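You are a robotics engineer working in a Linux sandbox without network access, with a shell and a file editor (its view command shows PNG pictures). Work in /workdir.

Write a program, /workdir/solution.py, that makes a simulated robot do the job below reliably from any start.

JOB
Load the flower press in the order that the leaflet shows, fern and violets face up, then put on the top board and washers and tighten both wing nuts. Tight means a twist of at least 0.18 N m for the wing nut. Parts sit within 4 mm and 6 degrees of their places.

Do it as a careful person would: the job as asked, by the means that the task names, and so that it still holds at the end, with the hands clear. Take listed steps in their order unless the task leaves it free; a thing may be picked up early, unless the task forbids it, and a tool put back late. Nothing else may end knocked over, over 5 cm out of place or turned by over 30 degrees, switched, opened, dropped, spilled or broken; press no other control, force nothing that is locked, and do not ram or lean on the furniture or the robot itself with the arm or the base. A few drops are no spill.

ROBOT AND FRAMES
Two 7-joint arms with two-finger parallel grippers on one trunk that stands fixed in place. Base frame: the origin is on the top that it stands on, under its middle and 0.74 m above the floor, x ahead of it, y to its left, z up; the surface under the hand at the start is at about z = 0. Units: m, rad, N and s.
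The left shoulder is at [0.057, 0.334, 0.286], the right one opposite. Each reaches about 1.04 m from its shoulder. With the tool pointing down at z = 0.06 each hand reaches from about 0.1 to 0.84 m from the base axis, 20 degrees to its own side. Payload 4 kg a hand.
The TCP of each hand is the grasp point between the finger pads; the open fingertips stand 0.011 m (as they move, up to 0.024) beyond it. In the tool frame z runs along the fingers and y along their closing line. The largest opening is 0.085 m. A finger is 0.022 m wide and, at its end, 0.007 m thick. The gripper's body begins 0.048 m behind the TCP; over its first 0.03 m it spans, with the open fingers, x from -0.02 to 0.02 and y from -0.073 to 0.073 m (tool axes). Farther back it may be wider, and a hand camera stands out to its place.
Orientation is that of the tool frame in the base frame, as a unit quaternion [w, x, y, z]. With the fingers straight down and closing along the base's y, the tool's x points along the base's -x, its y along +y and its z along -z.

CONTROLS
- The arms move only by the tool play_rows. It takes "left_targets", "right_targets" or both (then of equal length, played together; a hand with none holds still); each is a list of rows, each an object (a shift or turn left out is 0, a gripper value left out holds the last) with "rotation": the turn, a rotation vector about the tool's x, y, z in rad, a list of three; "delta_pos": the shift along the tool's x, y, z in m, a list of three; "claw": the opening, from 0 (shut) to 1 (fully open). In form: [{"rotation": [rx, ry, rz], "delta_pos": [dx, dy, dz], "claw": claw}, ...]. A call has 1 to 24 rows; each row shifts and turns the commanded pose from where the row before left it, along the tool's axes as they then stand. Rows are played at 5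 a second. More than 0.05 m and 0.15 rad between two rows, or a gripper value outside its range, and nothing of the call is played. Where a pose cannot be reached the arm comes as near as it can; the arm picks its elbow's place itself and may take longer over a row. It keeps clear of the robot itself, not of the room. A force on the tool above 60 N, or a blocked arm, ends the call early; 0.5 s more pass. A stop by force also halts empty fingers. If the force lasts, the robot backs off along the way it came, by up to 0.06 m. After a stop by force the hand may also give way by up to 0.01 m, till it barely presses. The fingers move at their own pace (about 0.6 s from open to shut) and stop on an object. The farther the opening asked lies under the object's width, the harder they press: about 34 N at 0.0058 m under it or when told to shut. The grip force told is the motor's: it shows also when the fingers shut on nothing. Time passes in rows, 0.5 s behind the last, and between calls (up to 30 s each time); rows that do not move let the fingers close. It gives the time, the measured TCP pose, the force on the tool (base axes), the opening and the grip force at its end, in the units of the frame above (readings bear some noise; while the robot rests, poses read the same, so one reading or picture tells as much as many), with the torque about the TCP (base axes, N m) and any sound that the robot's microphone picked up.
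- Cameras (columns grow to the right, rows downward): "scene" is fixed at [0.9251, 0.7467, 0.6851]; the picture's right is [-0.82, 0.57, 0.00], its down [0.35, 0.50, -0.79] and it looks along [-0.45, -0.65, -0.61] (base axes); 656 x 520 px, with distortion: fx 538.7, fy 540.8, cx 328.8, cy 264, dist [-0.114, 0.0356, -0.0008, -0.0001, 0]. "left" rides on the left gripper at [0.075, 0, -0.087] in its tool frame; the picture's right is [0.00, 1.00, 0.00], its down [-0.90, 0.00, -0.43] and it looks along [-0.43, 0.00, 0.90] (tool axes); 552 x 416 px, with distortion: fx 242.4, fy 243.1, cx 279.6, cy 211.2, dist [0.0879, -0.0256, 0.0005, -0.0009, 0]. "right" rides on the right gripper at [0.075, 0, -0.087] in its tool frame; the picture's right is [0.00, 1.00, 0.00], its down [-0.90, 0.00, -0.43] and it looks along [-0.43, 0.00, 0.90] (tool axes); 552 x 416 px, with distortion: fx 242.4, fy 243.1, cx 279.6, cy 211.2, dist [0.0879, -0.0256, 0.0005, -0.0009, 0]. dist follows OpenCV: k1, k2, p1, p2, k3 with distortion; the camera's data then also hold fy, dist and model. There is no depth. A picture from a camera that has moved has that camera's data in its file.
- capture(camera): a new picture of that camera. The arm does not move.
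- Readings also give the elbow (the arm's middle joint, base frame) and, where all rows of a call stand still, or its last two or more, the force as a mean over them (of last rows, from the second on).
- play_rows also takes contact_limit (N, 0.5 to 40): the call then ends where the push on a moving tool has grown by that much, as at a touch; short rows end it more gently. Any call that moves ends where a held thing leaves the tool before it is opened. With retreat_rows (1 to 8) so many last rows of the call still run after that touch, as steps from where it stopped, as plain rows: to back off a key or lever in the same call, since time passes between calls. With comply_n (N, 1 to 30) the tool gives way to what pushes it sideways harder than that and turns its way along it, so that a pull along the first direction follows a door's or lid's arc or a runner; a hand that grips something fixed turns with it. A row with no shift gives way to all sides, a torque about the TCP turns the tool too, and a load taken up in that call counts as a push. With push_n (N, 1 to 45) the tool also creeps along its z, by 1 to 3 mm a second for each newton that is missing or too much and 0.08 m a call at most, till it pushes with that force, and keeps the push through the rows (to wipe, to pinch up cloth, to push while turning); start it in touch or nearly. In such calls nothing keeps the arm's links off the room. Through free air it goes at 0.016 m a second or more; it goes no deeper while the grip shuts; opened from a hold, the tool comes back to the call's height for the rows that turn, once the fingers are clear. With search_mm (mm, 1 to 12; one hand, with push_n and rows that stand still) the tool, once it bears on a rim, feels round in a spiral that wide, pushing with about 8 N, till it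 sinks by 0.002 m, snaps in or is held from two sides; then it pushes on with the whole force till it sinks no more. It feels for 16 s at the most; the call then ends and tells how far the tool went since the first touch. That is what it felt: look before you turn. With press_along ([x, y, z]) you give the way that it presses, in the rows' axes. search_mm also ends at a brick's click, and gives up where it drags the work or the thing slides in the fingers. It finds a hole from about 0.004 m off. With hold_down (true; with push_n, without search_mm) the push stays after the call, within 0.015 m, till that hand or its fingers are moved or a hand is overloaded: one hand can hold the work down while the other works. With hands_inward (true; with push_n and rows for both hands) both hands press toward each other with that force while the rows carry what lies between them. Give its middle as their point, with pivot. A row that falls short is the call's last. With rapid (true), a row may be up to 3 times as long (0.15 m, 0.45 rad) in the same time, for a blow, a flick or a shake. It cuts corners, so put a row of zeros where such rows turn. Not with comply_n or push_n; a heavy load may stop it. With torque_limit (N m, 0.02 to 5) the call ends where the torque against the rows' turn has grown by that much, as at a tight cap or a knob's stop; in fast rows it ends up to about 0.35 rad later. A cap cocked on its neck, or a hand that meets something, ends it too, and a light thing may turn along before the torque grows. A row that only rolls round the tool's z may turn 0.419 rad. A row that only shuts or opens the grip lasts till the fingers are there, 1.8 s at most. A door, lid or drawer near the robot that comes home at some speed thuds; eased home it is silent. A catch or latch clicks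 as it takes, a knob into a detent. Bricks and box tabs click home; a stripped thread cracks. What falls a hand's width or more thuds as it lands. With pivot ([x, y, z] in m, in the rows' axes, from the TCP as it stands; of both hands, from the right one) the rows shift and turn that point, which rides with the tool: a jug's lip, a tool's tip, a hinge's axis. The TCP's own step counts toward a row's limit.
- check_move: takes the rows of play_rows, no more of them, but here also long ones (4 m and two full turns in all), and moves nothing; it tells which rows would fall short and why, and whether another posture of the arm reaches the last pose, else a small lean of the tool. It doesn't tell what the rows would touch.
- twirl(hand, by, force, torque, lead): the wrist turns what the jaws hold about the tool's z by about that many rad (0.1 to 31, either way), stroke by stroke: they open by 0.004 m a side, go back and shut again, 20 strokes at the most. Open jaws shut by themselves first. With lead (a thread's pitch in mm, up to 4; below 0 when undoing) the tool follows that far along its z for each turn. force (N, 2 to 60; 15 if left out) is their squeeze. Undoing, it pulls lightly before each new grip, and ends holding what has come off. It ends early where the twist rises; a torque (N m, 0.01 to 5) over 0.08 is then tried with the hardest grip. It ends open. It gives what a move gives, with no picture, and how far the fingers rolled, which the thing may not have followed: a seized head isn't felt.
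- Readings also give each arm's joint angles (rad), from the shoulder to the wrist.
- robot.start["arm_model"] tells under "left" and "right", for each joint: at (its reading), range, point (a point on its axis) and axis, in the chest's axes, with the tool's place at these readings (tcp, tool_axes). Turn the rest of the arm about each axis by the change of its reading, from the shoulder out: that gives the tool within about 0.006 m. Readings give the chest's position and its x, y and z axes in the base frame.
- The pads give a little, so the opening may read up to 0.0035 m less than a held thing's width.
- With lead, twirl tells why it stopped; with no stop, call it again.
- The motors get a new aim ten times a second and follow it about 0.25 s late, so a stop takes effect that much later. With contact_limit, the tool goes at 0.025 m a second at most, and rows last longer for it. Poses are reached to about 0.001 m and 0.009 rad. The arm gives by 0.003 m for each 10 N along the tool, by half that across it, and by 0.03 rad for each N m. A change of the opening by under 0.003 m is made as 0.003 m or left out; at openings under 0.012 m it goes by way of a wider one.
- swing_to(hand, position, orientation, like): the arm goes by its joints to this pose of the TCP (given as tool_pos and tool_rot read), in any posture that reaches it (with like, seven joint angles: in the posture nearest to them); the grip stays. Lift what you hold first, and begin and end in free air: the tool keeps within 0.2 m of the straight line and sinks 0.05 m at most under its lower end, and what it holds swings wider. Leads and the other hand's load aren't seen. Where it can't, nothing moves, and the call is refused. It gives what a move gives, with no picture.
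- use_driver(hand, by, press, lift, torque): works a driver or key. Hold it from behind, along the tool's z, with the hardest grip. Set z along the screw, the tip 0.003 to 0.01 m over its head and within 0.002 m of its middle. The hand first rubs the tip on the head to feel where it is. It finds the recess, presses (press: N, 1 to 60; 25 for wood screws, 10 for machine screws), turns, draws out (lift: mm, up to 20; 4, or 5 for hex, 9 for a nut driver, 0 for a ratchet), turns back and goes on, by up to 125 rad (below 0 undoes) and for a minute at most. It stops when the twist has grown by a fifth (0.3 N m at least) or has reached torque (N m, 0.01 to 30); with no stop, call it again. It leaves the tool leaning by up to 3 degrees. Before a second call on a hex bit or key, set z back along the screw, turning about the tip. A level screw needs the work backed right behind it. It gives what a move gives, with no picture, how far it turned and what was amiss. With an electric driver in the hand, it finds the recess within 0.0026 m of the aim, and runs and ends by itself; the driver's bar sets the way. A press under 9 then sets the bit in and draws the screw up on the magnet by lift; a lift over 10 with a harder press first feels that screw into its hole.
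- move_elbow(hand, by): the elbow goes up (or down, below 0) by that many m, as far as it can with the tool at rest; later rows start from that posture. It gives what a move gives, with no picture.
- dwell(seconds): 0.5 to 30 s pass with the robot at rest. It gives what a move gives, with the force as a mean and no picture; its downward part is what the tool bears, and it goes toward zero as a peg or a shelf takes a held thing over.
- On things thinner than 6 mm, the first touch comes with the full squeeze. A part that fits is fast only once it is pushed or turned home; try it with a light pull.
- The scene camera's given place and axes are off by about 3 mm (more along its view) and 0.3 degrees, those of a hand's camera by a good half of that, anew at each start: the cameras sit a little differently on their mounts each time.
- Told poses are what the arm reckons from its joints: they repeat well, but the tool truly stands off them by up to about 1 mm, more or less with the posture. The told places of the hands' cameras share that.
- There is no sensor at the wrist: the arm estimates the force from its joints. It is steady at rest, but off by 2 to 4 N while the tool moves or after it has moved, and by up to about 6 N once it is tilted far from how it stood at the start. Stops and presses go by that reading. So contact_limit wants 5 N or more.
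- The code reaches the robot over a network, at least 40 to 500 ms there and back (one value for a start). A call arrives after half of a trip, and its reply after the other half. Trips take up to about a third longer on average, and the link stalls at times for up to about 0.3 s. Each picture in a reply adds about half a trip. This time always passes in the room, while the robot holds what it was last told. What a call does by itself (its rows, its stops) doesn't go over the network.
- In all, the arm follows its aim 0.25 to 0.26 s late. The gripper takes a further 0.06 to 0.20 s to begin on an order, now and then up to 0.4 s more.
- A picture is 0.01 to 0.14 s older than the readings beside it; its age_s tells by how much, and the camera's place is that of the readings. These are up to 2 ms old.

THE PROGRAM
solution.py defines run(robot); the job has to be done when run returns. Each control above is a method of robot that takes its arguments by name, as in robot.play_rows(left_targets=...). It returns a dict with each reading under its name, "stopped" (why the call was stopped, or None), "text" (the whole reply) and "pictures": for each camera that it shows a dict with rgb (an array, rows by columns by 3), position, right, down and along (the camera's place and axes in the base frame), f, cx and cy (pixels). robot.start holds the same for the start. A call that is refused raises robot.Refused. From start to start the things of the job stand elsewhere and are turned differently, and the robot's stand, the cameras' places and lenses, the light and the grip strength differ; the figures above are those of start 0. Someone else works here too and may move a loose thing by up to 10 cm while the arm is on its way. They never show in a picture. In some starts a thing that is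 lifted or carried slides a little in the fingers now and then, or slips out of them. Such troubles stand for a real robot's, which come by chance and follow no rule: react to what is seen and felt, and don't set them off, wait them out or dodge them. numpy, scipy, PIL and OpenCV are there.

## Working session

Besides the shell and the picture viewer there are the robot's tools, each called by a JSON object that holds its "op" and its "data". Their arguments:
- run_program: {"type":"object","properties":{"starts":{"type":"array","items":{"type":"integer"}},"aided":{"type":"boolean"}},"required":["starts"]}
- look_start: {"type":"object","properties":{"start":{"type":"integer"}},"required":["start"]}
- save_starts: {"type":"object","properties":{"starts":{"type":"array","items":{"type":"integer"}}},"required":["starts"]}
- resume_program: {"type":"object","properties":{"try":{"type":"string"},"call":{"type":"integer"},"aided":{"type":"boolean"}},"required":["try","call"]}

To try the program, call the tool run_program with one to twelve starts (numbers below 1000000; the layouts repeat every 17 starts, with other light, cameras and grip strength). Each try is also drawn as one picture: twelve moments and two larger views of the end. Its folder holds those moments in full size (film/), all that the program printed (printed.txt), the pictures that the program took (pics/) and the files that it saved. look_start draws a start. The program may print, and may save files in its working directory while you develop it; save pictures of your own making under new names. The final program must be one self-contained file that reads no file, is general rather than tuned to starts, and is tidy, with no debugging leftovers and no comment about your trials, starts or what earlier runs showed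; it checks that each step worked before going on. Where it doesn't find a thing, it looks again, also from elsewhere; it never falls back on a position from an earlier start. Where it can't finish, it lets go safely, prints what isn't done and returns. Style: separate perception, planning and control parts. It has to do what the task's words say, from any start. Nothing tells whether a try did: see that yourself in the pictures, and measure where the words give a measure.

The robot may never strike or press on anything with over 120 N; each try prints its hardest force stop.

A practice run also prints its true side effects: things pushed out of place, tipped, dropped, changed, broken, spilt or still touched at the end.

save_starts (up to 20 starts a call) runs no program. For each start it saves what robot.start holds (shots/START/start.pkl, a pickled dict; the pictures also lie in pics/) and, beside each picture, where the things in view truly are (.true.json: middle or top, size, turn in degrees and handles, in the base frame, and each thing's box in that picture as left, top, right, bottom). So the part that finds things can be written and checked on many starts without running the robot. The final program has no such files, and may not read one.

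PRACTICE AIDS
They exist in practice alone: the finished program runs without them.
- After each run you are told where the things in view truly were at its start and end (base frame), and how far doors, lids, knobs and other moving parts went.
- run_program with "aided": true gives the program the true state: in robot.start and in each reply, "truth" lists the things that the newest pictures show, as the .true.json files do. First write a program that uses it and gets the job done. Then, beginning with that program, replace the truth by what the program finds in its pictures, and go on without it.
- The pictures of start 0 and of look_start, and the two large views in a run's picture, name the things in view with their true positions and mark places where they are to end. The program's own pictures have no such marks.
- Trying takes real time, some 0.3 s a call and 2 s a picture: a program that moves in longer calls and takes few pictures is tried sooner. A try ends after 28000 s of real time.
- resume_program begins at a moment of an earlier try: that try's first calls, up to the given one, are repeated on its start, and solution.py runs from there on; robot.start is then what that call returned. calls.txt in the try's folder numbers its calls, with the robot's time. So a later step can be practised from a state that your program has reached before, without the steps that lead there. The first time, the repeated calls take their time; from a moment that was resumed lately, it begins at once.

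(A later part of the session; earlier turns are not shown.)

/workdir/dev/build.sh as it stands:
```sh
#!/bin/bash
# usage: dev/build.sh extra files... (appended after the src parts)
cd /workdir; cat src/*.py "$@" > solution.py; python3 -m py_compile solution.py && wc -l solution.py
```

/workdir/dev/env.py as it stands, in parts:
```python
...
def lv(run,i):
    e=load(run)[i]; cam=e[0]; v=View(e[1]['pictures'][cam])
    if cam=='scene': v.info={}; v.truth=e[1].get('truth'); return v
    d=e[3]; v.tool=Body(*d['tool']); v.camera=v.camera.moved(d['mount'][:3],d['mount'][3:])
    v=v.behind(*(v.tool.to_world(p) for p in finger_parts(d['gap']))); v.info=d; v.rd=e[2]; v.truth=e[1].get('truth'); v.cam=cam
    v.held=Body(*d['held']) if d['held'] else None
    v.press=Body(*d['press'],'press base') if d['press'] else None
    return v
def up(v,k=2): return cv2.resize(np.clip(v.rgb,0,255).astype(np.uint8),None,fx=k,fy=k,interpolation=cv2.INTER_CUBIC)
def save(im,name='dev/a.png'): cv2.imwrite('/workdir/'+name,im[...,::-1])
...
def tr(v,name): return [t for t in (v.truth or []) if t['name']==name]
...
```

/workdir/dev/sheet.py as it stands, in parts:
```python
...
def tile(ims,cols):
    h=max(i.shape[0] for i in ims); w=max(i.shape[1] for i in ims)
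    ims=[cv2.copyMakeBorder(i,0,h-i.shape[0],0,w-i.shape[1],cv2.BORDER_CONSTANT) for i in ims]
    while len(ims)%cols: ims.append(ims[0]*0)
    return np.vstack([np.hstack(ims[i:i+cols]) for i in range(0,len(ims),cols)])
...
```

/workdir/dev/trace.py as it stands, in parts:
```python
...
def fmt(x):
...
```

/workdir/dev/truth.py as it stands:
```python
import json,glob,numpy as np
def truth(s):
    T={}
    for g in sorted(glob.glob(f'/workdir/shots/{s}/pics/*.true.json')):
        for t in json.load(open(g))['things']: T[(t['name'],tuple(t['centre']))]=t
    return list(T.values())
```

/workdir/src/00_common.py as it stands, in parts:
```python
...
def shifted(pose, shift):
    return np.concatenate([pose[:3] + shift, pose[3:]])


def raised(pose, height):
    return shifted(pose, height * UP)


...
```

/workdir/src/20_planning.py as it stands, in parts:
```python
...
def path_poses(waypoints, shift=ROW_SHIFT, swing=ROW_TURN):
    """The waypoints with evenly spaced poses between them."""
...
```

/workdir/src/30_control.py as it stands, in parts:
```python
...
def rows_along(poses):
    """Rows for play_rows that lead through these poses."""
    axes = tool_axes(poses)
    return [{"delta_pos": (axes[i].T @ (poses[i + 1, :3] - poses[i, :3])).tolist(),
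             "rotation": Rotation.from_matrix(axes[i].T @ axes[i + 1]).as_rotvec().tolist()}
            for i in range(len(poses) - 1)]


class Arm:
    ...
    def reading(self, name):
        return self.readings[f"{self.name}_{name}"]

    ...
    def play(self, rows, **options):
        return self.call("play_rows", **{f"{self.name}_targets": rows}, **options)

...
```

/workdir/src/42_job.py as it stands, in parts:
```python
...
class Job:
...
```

```bash
cd /workdir && for s in 3 0 8 9; do echo == $s; awk '/note_brass/{c++} c>=2' runs/023_start$s/trace.txt | cut -c1-230 | tail -n 45 | grep -v '^ *[0-9.]* settle'; done
```

```text
== 3
  53.7 note_brass V6 -> (<washer [ 471.  -183.1   11.2] y0.0 t0.0 r0 s1.00>,<washer [ 435.  -175.6   11.2] y0.0 t0.0 r0 s0.98>,<washer [ 439.7 -342.7   11.2] y0.0 t0.0 r0 s1.00>,<wing nut [ 516.  -402.5    3.5] y0.0 t0.0 r0 s1.00>
  56.5 begin  -> Opt(right [ 447.4 -419.1   96.5][195.   0.   0.] c0) 
  58.9 measure_brass right <wing nut [ 515. -401.    3.] y0.0 t0.0 r0 s0.00> [ 515.  -401.    91.5][195.   0.   0.] -> <wing nut [ 507.2 -398.4   13.6] y76.6 t93.8 r3 s0.91> 
  63.1 begin  -> Opt(right [ 498.5 -473.    98.5][-103.2    3.     0. ] c0) 
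  64.7 measure_brass right <wing nut [ 507.2 -398.4   13.6] y76.6 t93.8 r3 s0.91> [ 514.5 -404.6   97.2][-103.2    3.     0. ] -> <wing nut [ 507.  -399.    13.3] y78.7 t91.7 r1 s0.89> 
  70.7 lower right [ 515.3 -401.1   32.2][-101.3    1.4    0. ] -> -0.0003 err [ 0.3 -0.2 -0.3][-0.  -0.1 -0. ] F[1.5, 0.5, 2.4]
  73.9 shut right 0.0170 -> None gap 0.0168 F 27.3 [ 515.3 -400.7   32.1][-101.3    1.6    0.3]
  73.9 close_on right Grasp([ 515.3 -401.1   32.2][-101.3    1.4    0. ] feel=False c0) -> None gap 0.0168 F 27.3 J [-0.6  0.8 -0.6  1.8  0.7  0.7  1. ]
  73.9 hold right <wing nut [ 507.  -399.    13.3] y78.7 t91.7 r1 s0.89> 0.0085 -> None <wing nut [-0.5 -8.5 19.1] y0.0 t90.0 r0 s0.89>
  75.0 lift  -> None <wing nut [-0.5 -8.5 19.1] y0.0 t90.0 r0 s0.89>
  83.9 begin  -> Opt(right [ 399.6 -177.6  109.8][  0.2   0.2 -44.2] c16) 
  88.3 begin  -> Opt(left [340.  -99.8 158.8][-90.  -45.8   0. ] c0) 
  89.7 !! hand_over right BadGrip the wing nut does not sit in the fingers as it should
  89.7 watch_held right -> (V13,0.0006) <wing nut [-0.1 -8.8 19.3] y-0.0 t90.0 r0 s0.86> p-70.5
  97.8 begin  -> Opt(right [ 516.6 -396.8   92.6][40.  0.  0.] c1) 
 101.6 lower right [ 516.6 -396.8   31.6][40.  0.  0.] -> 0.0007 err [-0.3 -0.1  0.7][-0.1  0.2 -0.2] F[-0.8, 0.9, 6.4]
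 104.8 set_down right [ 516.6 -396.8   32.6][40.  0.  0.] -> None 
 104.8 put_aside right -> None 
== 0
  47.9 note_brass V6 -> (<wing nut [710.2 538.    3.5] y0.0 t0.0 r0 s0.46>,<wing nut [501.7 478.8   3.5] y0.0 t0.0 r0 s1.00>,<washer [422.  468.1  11.2] y0.0 t0.0 r0 s1.00>,<wing nut [611.3 436.1   3.5] y0.0 t0.0 r0 s1.00>,<wing n
  55.6 begin  -> Opt(right [ 428.4 -320.1   96.5][195.   0.   0.] c0) 
  56.9 measure_brass right <wing nut [ 496. -302.    3.] y0.0 t0.0 r0 s0.00> [ 496.  -302.    91.5][195.   0.   0.] -> <wing nut [ 488.5 -297.7   13.7] y63.1 t94.1 r5 s0.92> 
  60.5 begin  -> Opt(right [ 461.2 -371.3   96.9][-116.5    5.4    0. ] c0) 
  61.9 measure_brass right <wing nut [ 488.5 -297.7   13.7] y63.1 t94.1 r5 s0.92> [ 492.6 -308.5   96.9][-116.5    5.4    0. ] -> <wing nut [ 488.7 -298.3   13.2] y64.4 t91.3 r3 s0.91> 
  68.4 lower right [ 495.9 -302.9   32.2][-115.5    3.2    0. ] -> -0.0000 err [ 0.4 -0.3 -0. ][ 0.3 -0.1  0.2] F[-0.7, -1.3, 1.7]
  71.3 shut right 0.0170 -> None gap 0.0168 F 29.2 [ 495.8 -302.9   32.7][-115.6    3.5    0.1]
  71.3 close_on right Grasp([ 495.9 -302.9   32.2][-115.5    3.2    0. ] feel=False c0) -> None gap 0.0168 F 29.2 J [ 0.   0.7  0.   1.9 -0.1  0.5  1.2]
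  71.3 hold right <wing nut [ 488.7 -298.3   13.2] y64.4 t91.3 r3 s0.91> 0.0085 -> None <wing nut [-0.1 -8.5 19.7] y0.0 t90.0 r0 s0.91>
  72.3 lift  -> None <wing nut [-0.1 -8.5 19.7] y0.0 t90.0 r0 s0.91>
  80.6 begin  -> Opt(right [ 400.  -178.   110.3][  0.2   0.2 -44.2] c16) 
  85.4 begin  -> Opt(left [340.  -99.8 158.8][-90.  -45.8   0. ] c0) 
  87.3 !! hand_over right BadGrip the wing nut does not sit in the fingers as it should
  87.3 watch_held right -> (V13,0.0003) <wing nut [ 0.1 -8.3 19.9] y-0.0 t90.0 r0 s0.87> p-163.6
  92.1     move_elbow None 
  97.2 begin  -> Opt(right [ 528.1 -268.3   93.2][100.   0.   0.] c1) 
 101.2 lower right [ 528.1 -268.3   32.2][100.   0.   0.] -> 0.0014 err [-0.5 -0.3  1.4][-0.2 -0.  -0.2] F[-1.0, -0.5, 3.1]
 104.1 set_down right [ 528.1 -268.3   33.2][100.   0.   0.] -> None 
 104.1 put_aside right -> None 
== 8
  78.0 begin  -> Opt(left [ 230.2 -256.4   95.7][130.   0.   0.] c288) 
  79.5 measure_brass left <wing nut [ 225.4 -326.8    7. ] y-93.8 t89.9 r-17 s0.90> [ 213.1 -329.4   90.7][130.   0.   0.] -> <wing nut [ 224.9 -327.5    7. ] y-93.5 t83.3 r-18 s0.94> 
  85.1 begin  -> Opt(left [ 207.4 -337.5  126. ][250.  -34.4   0. ] c261) 
  86.5 measure_brass left <wing nut [ 224.9 -327.5    7. ] y-93.5 t83.3 r-18 s0.94> [ 226.2 -285.8   82.3][250.  -34.4   0. ] -> <wing nut [ 225.1 -326.6    7.3] y-93.9 t91.5 r-17 s0.89> 
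  91.7 begin  -> Opt(left [ 229.8 -256.1   95.7][130.   0.   0.] c287) 
  93.2 measure_brass left <wing nut [ 225.1 -326.6    7.3] y-93.9 t91.5 r-17 s0.89> [ 212.8 -329.2   90.7][130.   0.   0.] -> <wing nut [ 225.  -327.3    7. ] y-93.2 t83.1 r-18 s0.94> 
  97.3 lower left [ 212.8 -330.4   25.7][130.   0.   0.] -> -0.0001 err [-0.3 -0.3 -0.1][ 0.1 -0.  -0.3] F[-0.8, 0.4, -0.7]
 101.2 !! sweep left Grasp([ 212.8 -330.4   25.7][130.   0.   0.] feel=False c281) Trouble the left arm was stopped: it fell short
Traceback (most recent call last):
  File "solution.py", line 2302, in main_right
    arm=hands.take_brass(spot,'wing nut'); p=upright_pitch(arm.held); foot=by_its_foot(arm.held)
  File "solution.py", line 1880, in take_brass
    arm.sweep(best.detail)
    ~~~~~~~~~^^^^^^^^^^^^^
  File "solution.py", line 2215, in g
    try: r=f(*a,**k)
           ~^^^^^^^^
  File "solution.py", line 1517, in sweep
    self.rise(0.06)
    ~~~~~~~~~^^^^^^
  File "solution.py", line 1409, in rise
    self.go(raised(self.command, height), gap=gap)
    ~~~~~~~^^^^^^^^^^^^^^^^^^^^^^^^^^^^^^^^^^^^^^^
  File "solution.py", line 1406, in go
    raise Trouble(f"the {self.name} arm was stopped: {stopped}")
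<run_path>.Trouble: the left arm was stopped: it fell short

During handling of the above exception, another exception occurred:

Traceback (most recent call last):
  File "solution.py", line 2285, in run
    try: (G.get('main') or _run)(Spy(robot))
         ~~~~~~~~~~~~~~~~~~~~~~~^^^^^^^^^^^^
  File "solution.py", line 2309, in main_right
    print('T',e); job.recover()
                  ~~~~~~~~~~~^^
  File "solution.py", line 2160, in recover
    arm.rise(TRAVEL_HEIGHT - arm.command[2])
    ~~~~~~~~^^^^^^^^^^^^^^^^^^^^^^^^^^^^^^^^
  File "solution.py", line 1409, in rise
    self.go(raised(self.command, height), gap=gap)
    ~~~~~~~^^^^^^^^^^^^^^^^^^^^^^^^^^^^^^^^^^^^^^^
  File "solution.py", line 1406, in go
    raise Trouble(f"the {self.name} arm was stopped: {stopped}")
<run_path>.Trouble: the left arm was stopped: it fell short
== 9
  49.5 note_brass V6 -> (<wing nut [717.5 526.8   3.5] y0.0 t0.0 r0 s0.54>,<wing nut [391.1 481.7   3.5] y0.0 t0.0 r0 s0.99>,<washer [431.4 459.8  11.2] y0.0 t0.0 r0 s0.96>,<wing nut [600.6 415.    3.5] y0.0 t0.0 r0 s1.00>,<wing n
  56.6 begin  -> Opt(right [ 399.  -330.    96.5][180.   0.   0.] c0) 
  58.0 measure_brass right <wing nut [ 469. -330.    3.] y0.0 t0.0 r0 s0.00> [ 469.  -330.    91.5][180.   0.   0.] -> <wing nut [ 478.5 -336.6    7. ] y-115.9 t88.8 r-19 s0.91> 
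  63.3 begin  -> Opt(right [ 487.  -298.9  116.2][ 64.5 -18.7   0. ] c5) 
  65.5 measure_brass right <wing nut [ 478.5 -336.6    7. ] y-115.9 t88.8 r-19 s0.91> [ 459.2 -357.3   89. ][ 64.5 -18.7   0. ] -> <wing nut [ 477.9 -336.1    7. ] y-114.5 t90.6 r-9 s0.86> 
  72.9 lower right [ 468.8 -335.3   29.1][65.4 -9.3  0. ] -> -0.0003 err [ 0.  -0.6 -0.3][0.1 0.1 0.2] F[-0.7, -1.2, -0.3]
  75.8 shut right 0.0170 -> None gap 0.0172 F 29.2 [ 468.9 -336.2   28.7][-294.5   -9.2    0.2]
  75.8 close_on right Grasp([ 468.8 -335.3   29.1][65.4 -9.3  0. ] feel=False c19) -> None gap 0.0172 F 29.2 J [ 0.3  0.7  0.6  2.1 -1.   0.7 -0.9]
  75.8 hold right <wing nut [ 477.9 -336.1    7. ] y-114.5 t90.6 r-9 s0.86> 0.0085 -> None <wing nut [-0.3 -8.5 22.1] y0.0 t90.0 r0 s0.86>
  77.0 lift  -> None <wing nut [-0.3 -8.5 22.1] y0.0 t90.0 r0 s0.86>
  77.0     stop stopped in row 8 (right hand): the held thing left the tool; the commanded pose is now the measured one
  79.8 !! begin  Trouble the wing nut slipped out of the right hand
  79.8 !! hand_over right Trouble the wing nut slipped out of the right hand
  89.5 begin  -> Opt(left [329.4 445.   96.5][210.   0.   0.] c0) 
  91.1 measure_brass left <wing nut [390. 480.   3.] y0.0 t0.0 r0 s0.00> [390.  480.   91.5][210.   0.   0.] -> <wing nut [391.7 490.2   7.3] y171.0 t83.9 r-0 s0.92> 
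  96.6 begin  -> Opt(left [400.4 545.1  99.9][81.  0.  0.] c131) 
  98.1 measure_brass left <wing nut [391.7 490.2   7.3] y171.0 t83.9 r-0 s0.92> [389.5 475.9  94.9][81.  0.  0.] -> <wing nut [391.7 490.7   8.9] y-8.0 t98.9 r-1 s0.91> 
 101.8 begin  -> Opt(left [332.4 521.7  95.7][150.   0.   0.] c251) 
 103.3 measure_brass left <wing nut [391.7 490.7   8.9] y-8.0 t98.9 r-1 s0.91> [393.  486.7  90.7][150.   0.   0.] -> <wing nut [391.7 490.4   7.7] y-9.2 t90.9 r4 s0.92> 
 107.5 lower left [392.9 486.4  25.7][150.   0.   0.] -> 0.0004 err [0.5 0.2 0.4][-0.   0.  -0.1] F[0.3, -2.1, 1.4]
 113.2 sweep left Grasp([392.9 486.4  25.7][150.   0.   0.] feel=False c251) -> None 
 114.6 begin  -> Opt(left [342.7 534.7  92.6][165.   0.   0.] c0) 
 116.9 measure_brass left <wing nut [411.7 525.    7.7] y-9.2 t90.9 r4 s0.92> [410.3 516.6  87.6][165.   0.   0.] -> <wing nut [416.2 515.7   7. ] y-22.6 t86.9 r19 s0.92> 
 122.7 lower left [409.5 509.3  26.8][-203.7   10.7    0. ] -> -0.0001 err [ 0.3 -0.3 -0.1][ 0. -0.  0.] F[1.5, -0.8, 0.7]
 125.9 shut left 0.0170 -> None gap 0.0172 F 33.6 [410.  509.   26.6][156.3  10.8   0.1]
 125.9 close_on left Grasp([409.5 509.3  26.8][-203.7   10.7    0. ] feel=False c9) -> None gap 0.0172 F 33.6 J [-0.8  0.7 -0.3  2.1  0.2  0.3  0.8]
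 125.9 hold left <wing nut [416.2 515.7   7. ] y-22.6 t86.9 r19 s0.92> 0.0085 -> None <wing nut [-0.7 -8.5 19.4] y-0.0 t90.0 r-9 s0.92>
 127.1 lift  -> None <wing nut [-0.7 -8.5 19.4] y-0.0 t90.0 r-9 s0.92>
 130.2 begin  -> Opt(left [403.6 177.6 109.8][174.   -6.1 -44.5] c16) 
 135.2 begin  -> Opt(right [340.   99.8 158.8][ 90.  -45.8   0. ] c0) 
 147.1 shut right 0.0360 -> None gap 0.0359 F 32.8 [400.1 147.7 108.9][-277.4  -45.4   -5.6]
 147.1 take_over right [400.1 147.6 108.6][ 82.5 -45.5  -5.6] 0.0360 -> None 
 147.1 hold right <wing nut [399.9 167.9  88.8] y-3.4 t45.7 r-4 s0.50> 0.0145 -> None <wing nut [ 0.3  0.  28.5] y-90.0 t179.9 r0 s0.50>
 150.2 hand_over left -> right 
 150.2 watch_held right -> (V21,0.0016) <wing nut [-1.   0.5 27.6] y-90.0 t178.9 r0 s0.83> p0.1
 150.2 watch_held right -> (V22,0.0002) <wing nut [-1.   0.3 27.6] y-90.0 t178.6 r0 s0.83> p0.1
 158.1 begin  -> Opt(right [ 530.8 -285.3   93.9][140.    0.1   0. ] c1) 
 162.6 lower right [ 530.8 -285.3   32.9][140.    0.1   0. ] -> 0.0005 err [0.2 0.3 0.5][0.2 0.  0. ] F[-0.9, -0.7, 0.9]
 165.8 set_down right [ 530.8 -285.3   33.9][140.    0.1   0. ] -> None 
 165.8 put_aside right -> None 
```

View /workdir/runs/023_start3/film.png

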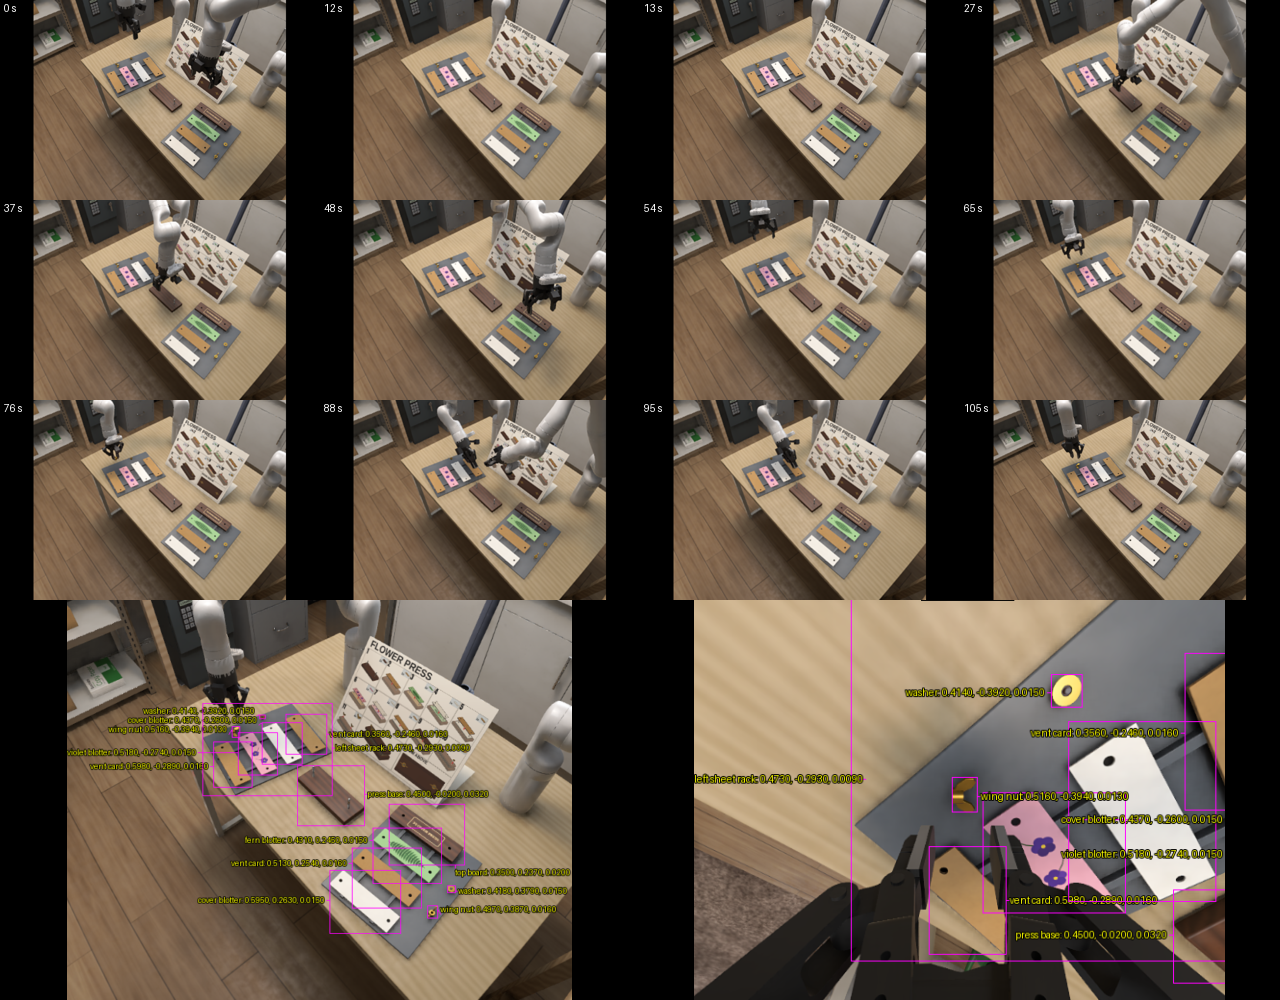

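```bash
cd /workdir && cat > dev/h1.py <<'EOF'
exec(open('/workdir/dev/env.py').read())
ims=[]
for run,ids in (('023_start3',(11,12)),('023_start0',(11,12)),('023_start9',(19,20))):
    for i in ids:
        v=lv(run,i); t=min(tr(v,'wing nut'),key=lambda t:-t['centre'][2]) if tr(v,'wing nut') else None
        print(run,i,v.cam,t and (t['centre'],t['yaw'],t['tilt']))
        ims.append(up(v,1))
save(tile(ims,2))
EOF
python3 dev/h1.py; cat dev/sheet.py
```

```text
023_start3 11 left ([0.399, -0.163, 0.097], 180.0, 45)
023_start3 12 left ([0.399, -0.163, 0.097], 180.0, 45)
023_start0 11 left ([0.399, -0.163, 0.097], 178.0, 45)
023_start0 12 left ([0.399, -0.163, 0.097], 178.0, 45)
023_start9 19 right ([0.4, 0.163, 0.097], 0.0, 47)
023_start9 20 right ([0.399, 0.163, 0.097], 0.0, 47)
import sys,pickle,numpy as np,cv2
def tile(ims,cols):
    h=max(i.shape[0] for i in ims); w=max(i.shape[1] for i in ims)
    ims=[cv2.copyMakeBorder(i,0,h-i.shape[0],0,w-i.shape[1],cv2.BORDER_CONSTANT) for i in ims]
    while len(ims)%cols: ims.append(ims[0]*0)
    return np.vstack([np.hstack(ims[i:i+cols]) for i in range(0,len(ims),cols)])
def proj(p,X):
    R=np.array([p['right'],p['down'],p['along']]); K=np.array([[p['f'],0,p['cx']],[0,p['fy'],p['cy']],[0,0,1]])
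    Y=(np.atleast_2d(X)-p['position'])@R.T
    return cv2.projectPoints(Y.astype(float),np.zeros(3),np.zeros(3),K,np.array(p['dist'],float))[0][:,0]
def crop(p,X,r,scale):
    u=proj(p,X)[0]
    im=cv2.getRectSubPix(p['rgb'],(2*r,2*r),tuple(map(float,u)))
    return cv2.resize(im,None,fx=scale,fy=scale,interpolation=cv2.INTER_CUBIC)[:,:,::-1]
def rect(p,o,u,v,w,h,res):
    U,V=np.meshgrid(np.arange(-w/2,w/2,res),np.arange(h/2,-h/2,-res))
    X=np.array(o)+U[...,None]*np.array(u)+V[...,None]*np.array(v)
    m=proj(p,X.reshape(-1,3)).reshape(*U.shape,2).astype(np.float32)
    return cv2.remap(p['rgb'],m[...,0],m[...,1],cv2.INTER_CUBIC)[:,:,::-1].copy()
def grid(im,res,step,col=(255,255,0)):
    h,w=im.shape[:2]; o=im.copy()
    for k in range(-100,100):
        x=int(round(w/2+k*step/res)); y=int(round(h/2+k*step/res))
        c=(0,0,255) if k==0 else col
        cv2.line(o,(x,0),(x,h),c,1); cv2.line(o,(0,y),(w,y),c,1)
    return cv2.addWeighted(im,0.7,o,0.3,0)
def ray(p,uv):
    K=np.array([[p['f'],0,p['cx']],[0,p['fy'],p['cy']],[0,0,1]])
    n=cv2.undistortPoints(np.array(uv,float).reshape(-1,1,2),K,np.array(p['dist'],float))[:,0]
    d=np.c_[n,np.ones(len(n))]@np.array([p['right'],p['down'],p['along']])
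    return d/np.linalg.norm(d,axis=1,keepdims=True)
def onz(p,uv,z):
    d=ray(p,uv); return p['position']+d*((z-p['position'][2])/d[:,2:3])
```

View /workdir/dev/a.png

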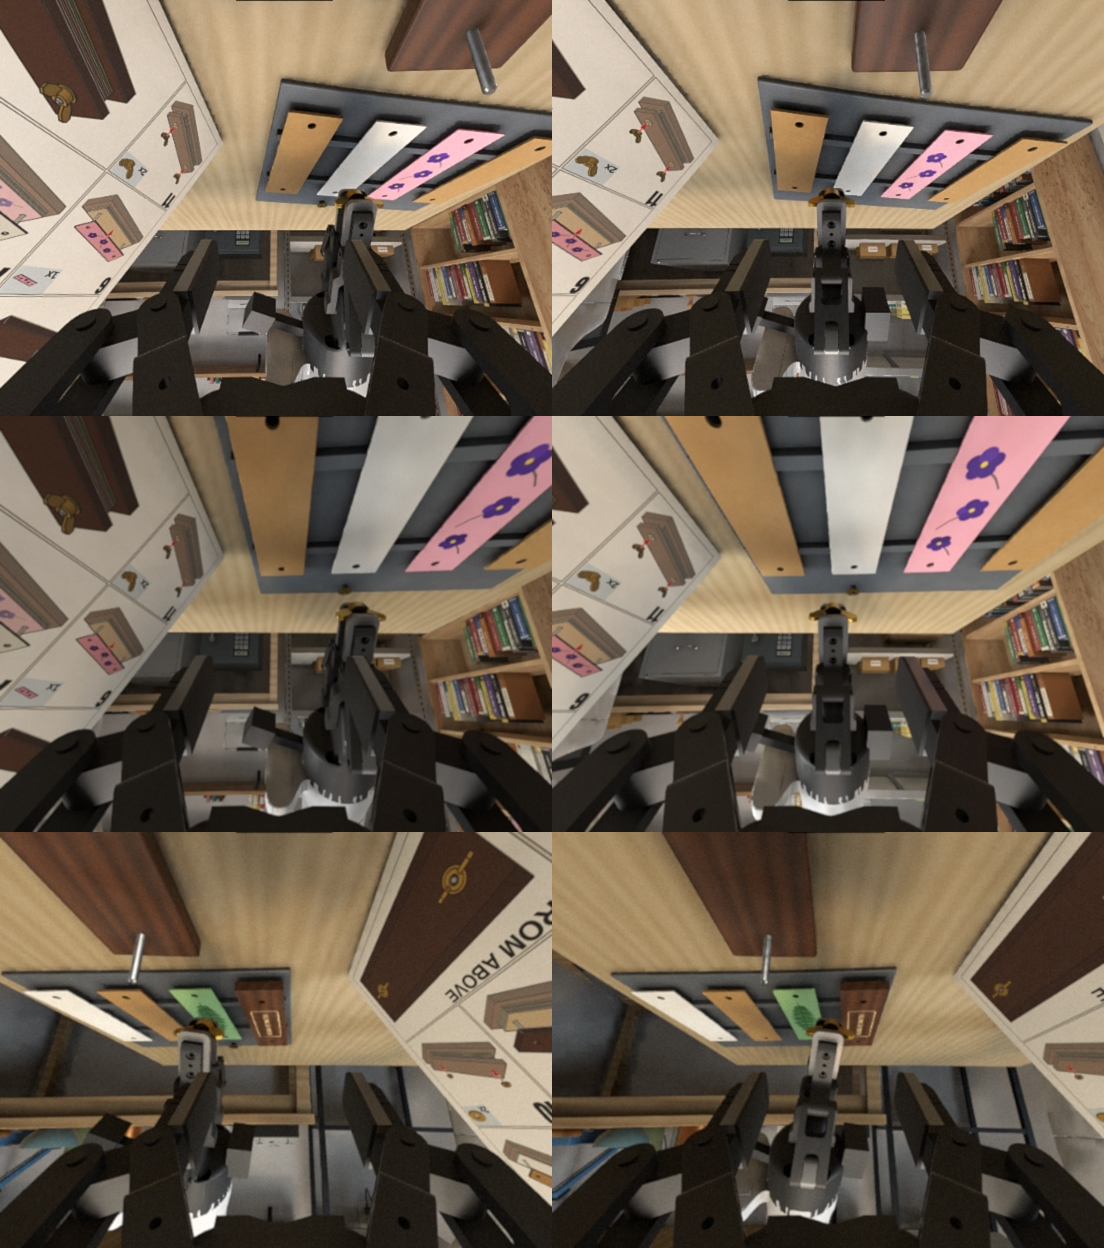

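```bash
cd /workdir && tail -n 8 runs/023_start8/calls.txt | cut -c1-600; awk '/note_brass/{c++} c>=2' runs/023_start8/trace.txt | cut -c1-230 | head -n 14; ls runs/023_start8
```

```text
58 93.2 s play_rows
59 93.3 s capture
60 95.7 s play_rows
61 97.3 s play_rows
62 99.5 s play_rows
63 100.3 s play_rows
64 101.2 s play_rows
65 102.0 s play_rows
  52.7 note_brass V6 -> (<wing nut [771.6 149.3   3.5] y0.0 t0.0 r0 s1.00>,<washer [660.   28.4  11.2] y0.0 t0.0 r0 s1.00>,<wing nut [759.4 247.5   3.5] y0.0 t0.0 r0 s1.00>,<washer [634.2  57.3  11.2] y0.0 t0.0 r0 s1.00>,<washer [
  57.9 begin  -> Opt(left [ 250.  -266.4   96.5][60.  0.  0.] c0) 
  59.3 measure_brass left <wing nut [ 215. -327.    3.] y0.0 t0.0 r0 s0.00> [ 215.  -327.    91.5][60.  0.  0.] -> <wing nut [ 225.2 -327.7    7.8] y-93.1 t92.8 r-18 s0.92> 
  64.0 begin  -> Opt(left [ 229.9 -257.3   95.7][130.   0.   0.] c287) 
  65.5 measure_brass left <wing nut [ 225.2 -327.7    7.8] y-93.1 t92.8 r-18 s0.92> [ 212.9 -330.3   90.7][130.   0.   0.] -> <wing nut [ 225.1 -327.5    6.9] y-93.0 t81.5 r-17 s0.94> 
  71.0 begin  -> Opt(left [ 207.6 -337.6  126. ][250.  -34.4   0. ] c260) 
  72.6 measure_brass left <wing nut [ 225.1 -327.5    6.9] y-93.0 t81.5 r-17 s0.94> [ 226.4 -286.    82.3][250.  -34.4   0. ] -> <wing nut [ 225.4 -326.8    7. ] y-93.8 t89.9 r-17 s0.90> 
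  78.0 begin  -> Opt(left [ 230.2 -256.4   95.7][130.   0.   0.] c288) 
  79.5 measure_brass left <wing nut [ 225.4 -326.8    7. ] y-93.8 t89.9 r-17 s0.90> [ 213.1 -329.4   90.7][130.   0.   0.] -> <wing nut [ 224.9 -327.5    7. ] y-93.5 t83.3 r-18 s0.94> 
  85.1 begin  -> Opt(left [ 207.4 -337.5  126. ][250.  -34.4   0. ] c261) 
  86.5 measure_brass left <wing nut [ 224.9 -327.5    7. ] y-93.5 t83.3 r-18 s0.94> [ 226.2 -285.8   82.3][250.  -34.4   0. ] -> <wing nut [ 225.1 -326.6    7.3] y-93.9 t91.5 r-17 s0.89> 
  91.7 begin  -> Opt(left [ 229.8 -256.1   95.7][130.   0.   0.] c287) 
  93.2 measure_brass left <wing nut [ 225.1 -326.6    7.3] y-93.9 t91.5 r-17 s0.89> [ 212.8 -329.2   90.7][130.   0.   0.] -> <wing nut [ 225.  -327.3    7. ] y-93.2 t83.1 r-18 s0.94> 
  97.3 lower left [ 212.8 -330.4   25.7][130.   0.   0.] -> -0.0001 err [-0.3 -0.3 -0.1][ 0.1 -0.  -0.3] F[-0.8, 0.4, -0.7]
calls.txt
film
film.png
log.pkl
pics
printed.txt
solution.py
states.pkl
trace.txt
```

View /workdir/runs/023_start8/film.png

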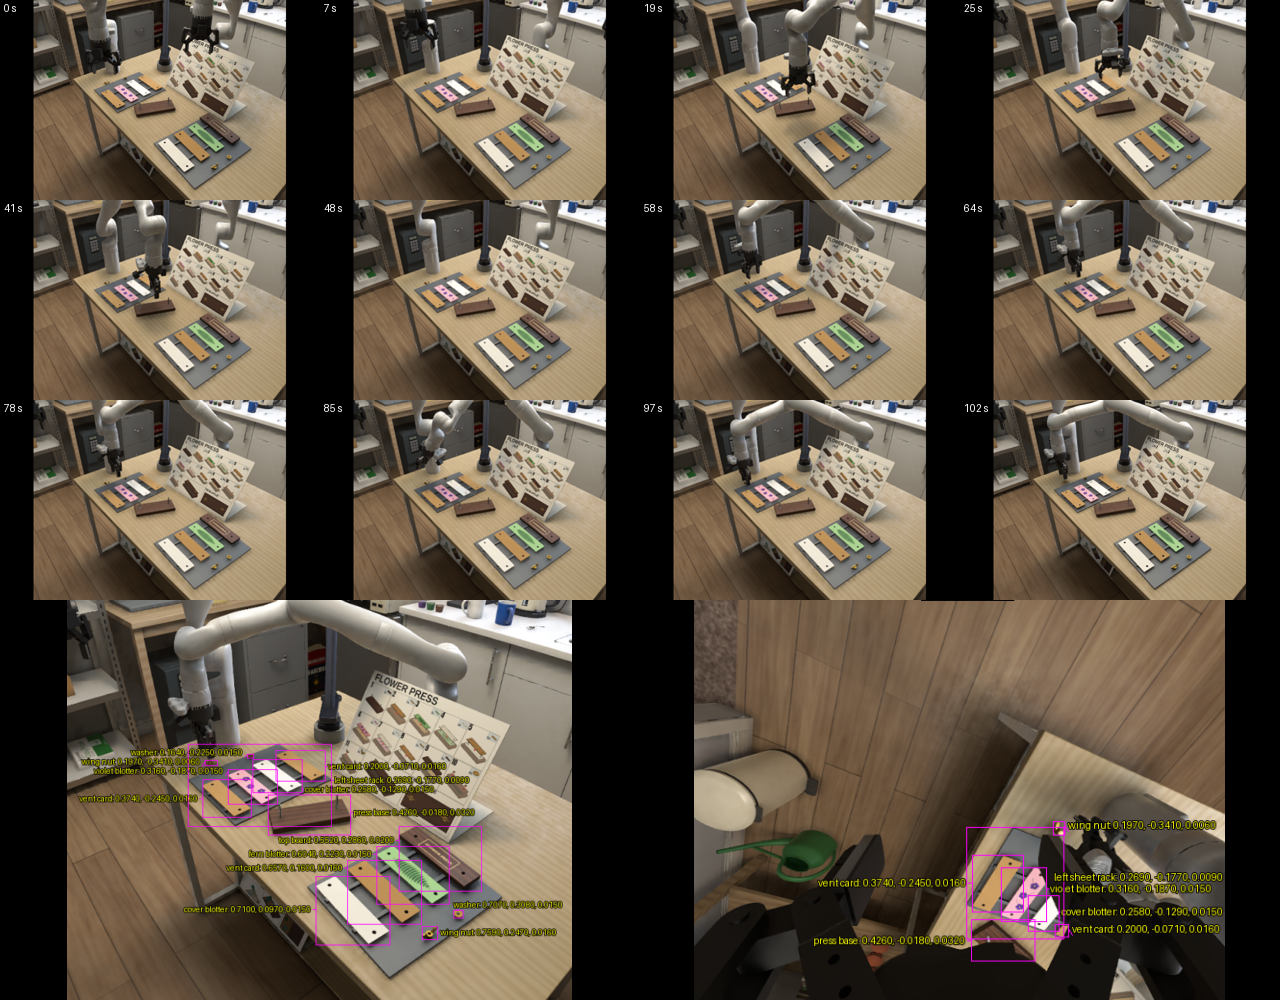

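```bash
cd /workdir && cat > dev/exp5.py <<'EOF'

def main5(robot):
    job=Job(robot); a,b=job.arms
    print(fmt(a.pose),a.reading('joint angles'),a.reading('elbow'),fmt(b.pose),b.reading('elbow'))
    def chk(sh):
        t=robot.check_move(left_targets=rows_along(path_poses([a.command,shifted(a.command,np.array(sh))],0.01)))['text']; print(sh,t[:330].replace('\n',' '))
    chk([0,0,0.06]); chk([-0.03,0,0]); chk([0,-0.04,0]); chk([0.02,0.02,0.06])
    r=a.play(rows_along(path_poses([a.command,raised(a.command,0.06)]))); print(r['text'][:400].replace('\n',' ')); print(fmt(a.pose))
G['main']=main5
EOF
dev/build.sh dev/trace.py dev/exp5.py
```

```text
2298 solution.py
```

{"op": "resume_program", "data": {"try": "023_start8", "call": 63}}

```text
start 8: the program ran to its end; ended at 102 s after 5 calls; force stops 0; side effects: none; picture: runs/024_start8/film.png
truly, at the start (base frame, m): press base middle [0.426, -0.018, 0.032], turned 110.0 degrees; vent card middle [0.374, -0.245, 0.016], turned 45.0 degrees; fern blotter middle [0.604, 0.223, 0.015], turned 40.0 degrees; cover blotter middle [0.258, -0.129, 0.015], turned 45.0 degrees; vent card middle [0.2, -0.071, 0.016], turned 45.0 degrees; violet blotter middle [0.316, -0.187, 0.015], turned 45.0 degrees; cover blotter middle [0.71, 0.097, 0.015], turned 40.0 degrees; vent card middle [0.657, 0.16, 0.016], turned 40.0 degrees; top board middle [0.552, 0.286, 0.02], turned 40.0 degrees; washer middle [0.164, -0.225, 0.015], turned 45.0 degrees; washer middle [0.707, 0.308, 0.015], turned 40.0 degrees; wing nut middle [0.215, -0.327, 0.007], turned -93.0 degrees; wing nut middle [0.759, 0.247, 0.016], turned 130.0 degrees; flower press leaflet middle [0.274, 0.24, 0.133], turned 45.0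 degrees; left sheet rack middle [0.269, -0.177, 0.009], turned 45.0 degrees; right sheet rack middle [0.651, 0.208, 0.009], turned 40.0 degrees
truly, at the end (base frame, m): press base middle [0.426, -0.018, 0.032], turned 110.0 degrees; vent card middle [0.374, -0.245, 0.016], turned 45.0 degrees; fern blotter middle [0.604, 0.223, 0.015], turned 40.0 degrees; cover blotter middle [0.258, -0.129, 0.015], turned 45.0 degrees; vent card middle [0.2, -0.071, 0.016], turned 45.0 degrees; violet blotter middle [0.316, -0.187, 0.015], turned 45.0 degrees; cover blotter middle [0.71, 0.097, 0.015], turned 40.0 degrees; vent card middle [0.657, 0.16, 0.016], turned 40.0 degrees; top board middle [0.552, 0.286, 0.02], turned 40.0 degrees; washer middle [0.164, -0.225, 0.015], turned 45.0 degrees; washer middle [0.707, 0.308, 0.015], turned 40.0 degrees; wing nut middle [0.197, -0.341, 0.006], turned -80.0 degrees; wing nut middle [0.759, 0.247, 0.016], turned 130.0 degrees; left sheet rack middle [0.269, -0.177, 0.009], turned 45.0 degrees
[ 187.1 -351.9   24.8][130.1  -0.   -0.3] [1.489, 1.223, 0.372, 0.682, -0.368, 1.276, -0.375] [0.0979, -0.0649, 0.427] [ 324.1 -603.3  361.3][68.8  0.2  0.1] [0.1609, -0.3341, 0.6939]
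[0, 0, 0.06] left hand would fall short: row 3, 4, 5, 6 (row 3: the arm would meet the other arm; short by 0.005 m and 0.0 rad; no clear posture reaches the last pose from here; it does with the tool turned by [-0.209, -0.175, 0.0] rad about the base axes)
[-0.03, 0, 0] left hand would fall short: row 2, 3 (row 2: the arm would meet the other arm; short by 0.007 m and 0.0 rad; no clear posture reaches the last pose from here; it does with the tool turned by [-0.175, 0.209, 0.0] rad about the base axes)
[0, -0.04, 0] every row is in reach
[0.02, 0.02, 0.06] every row is in reach
time_s: 101.8 left_tool_pos: [0.1871, -0.3522, 0.0502] left_tool_rot: [0.002, 0.907, -0.422, 0.0] left_wrist_force: [-2.2, -0.7, 0.1] left_wrist_torque: [0.14, -0.3, -0.07] left_finger_gap: 0.0605 left_finger_force: 0.1 left_joint angles: [1.487, 1.194, 0.374, 0.665, -0.36, 1.321, -0.382] left_elbow: [0.0989, -0.0601, 0.4387] left hand out of reach, approached as far as the arm can: row 1 (row 1: 
[ 187.1 -352.2   50.2][130.1   0.1  -0.2]
robot time 101.8 cpu 0 pics 0
```

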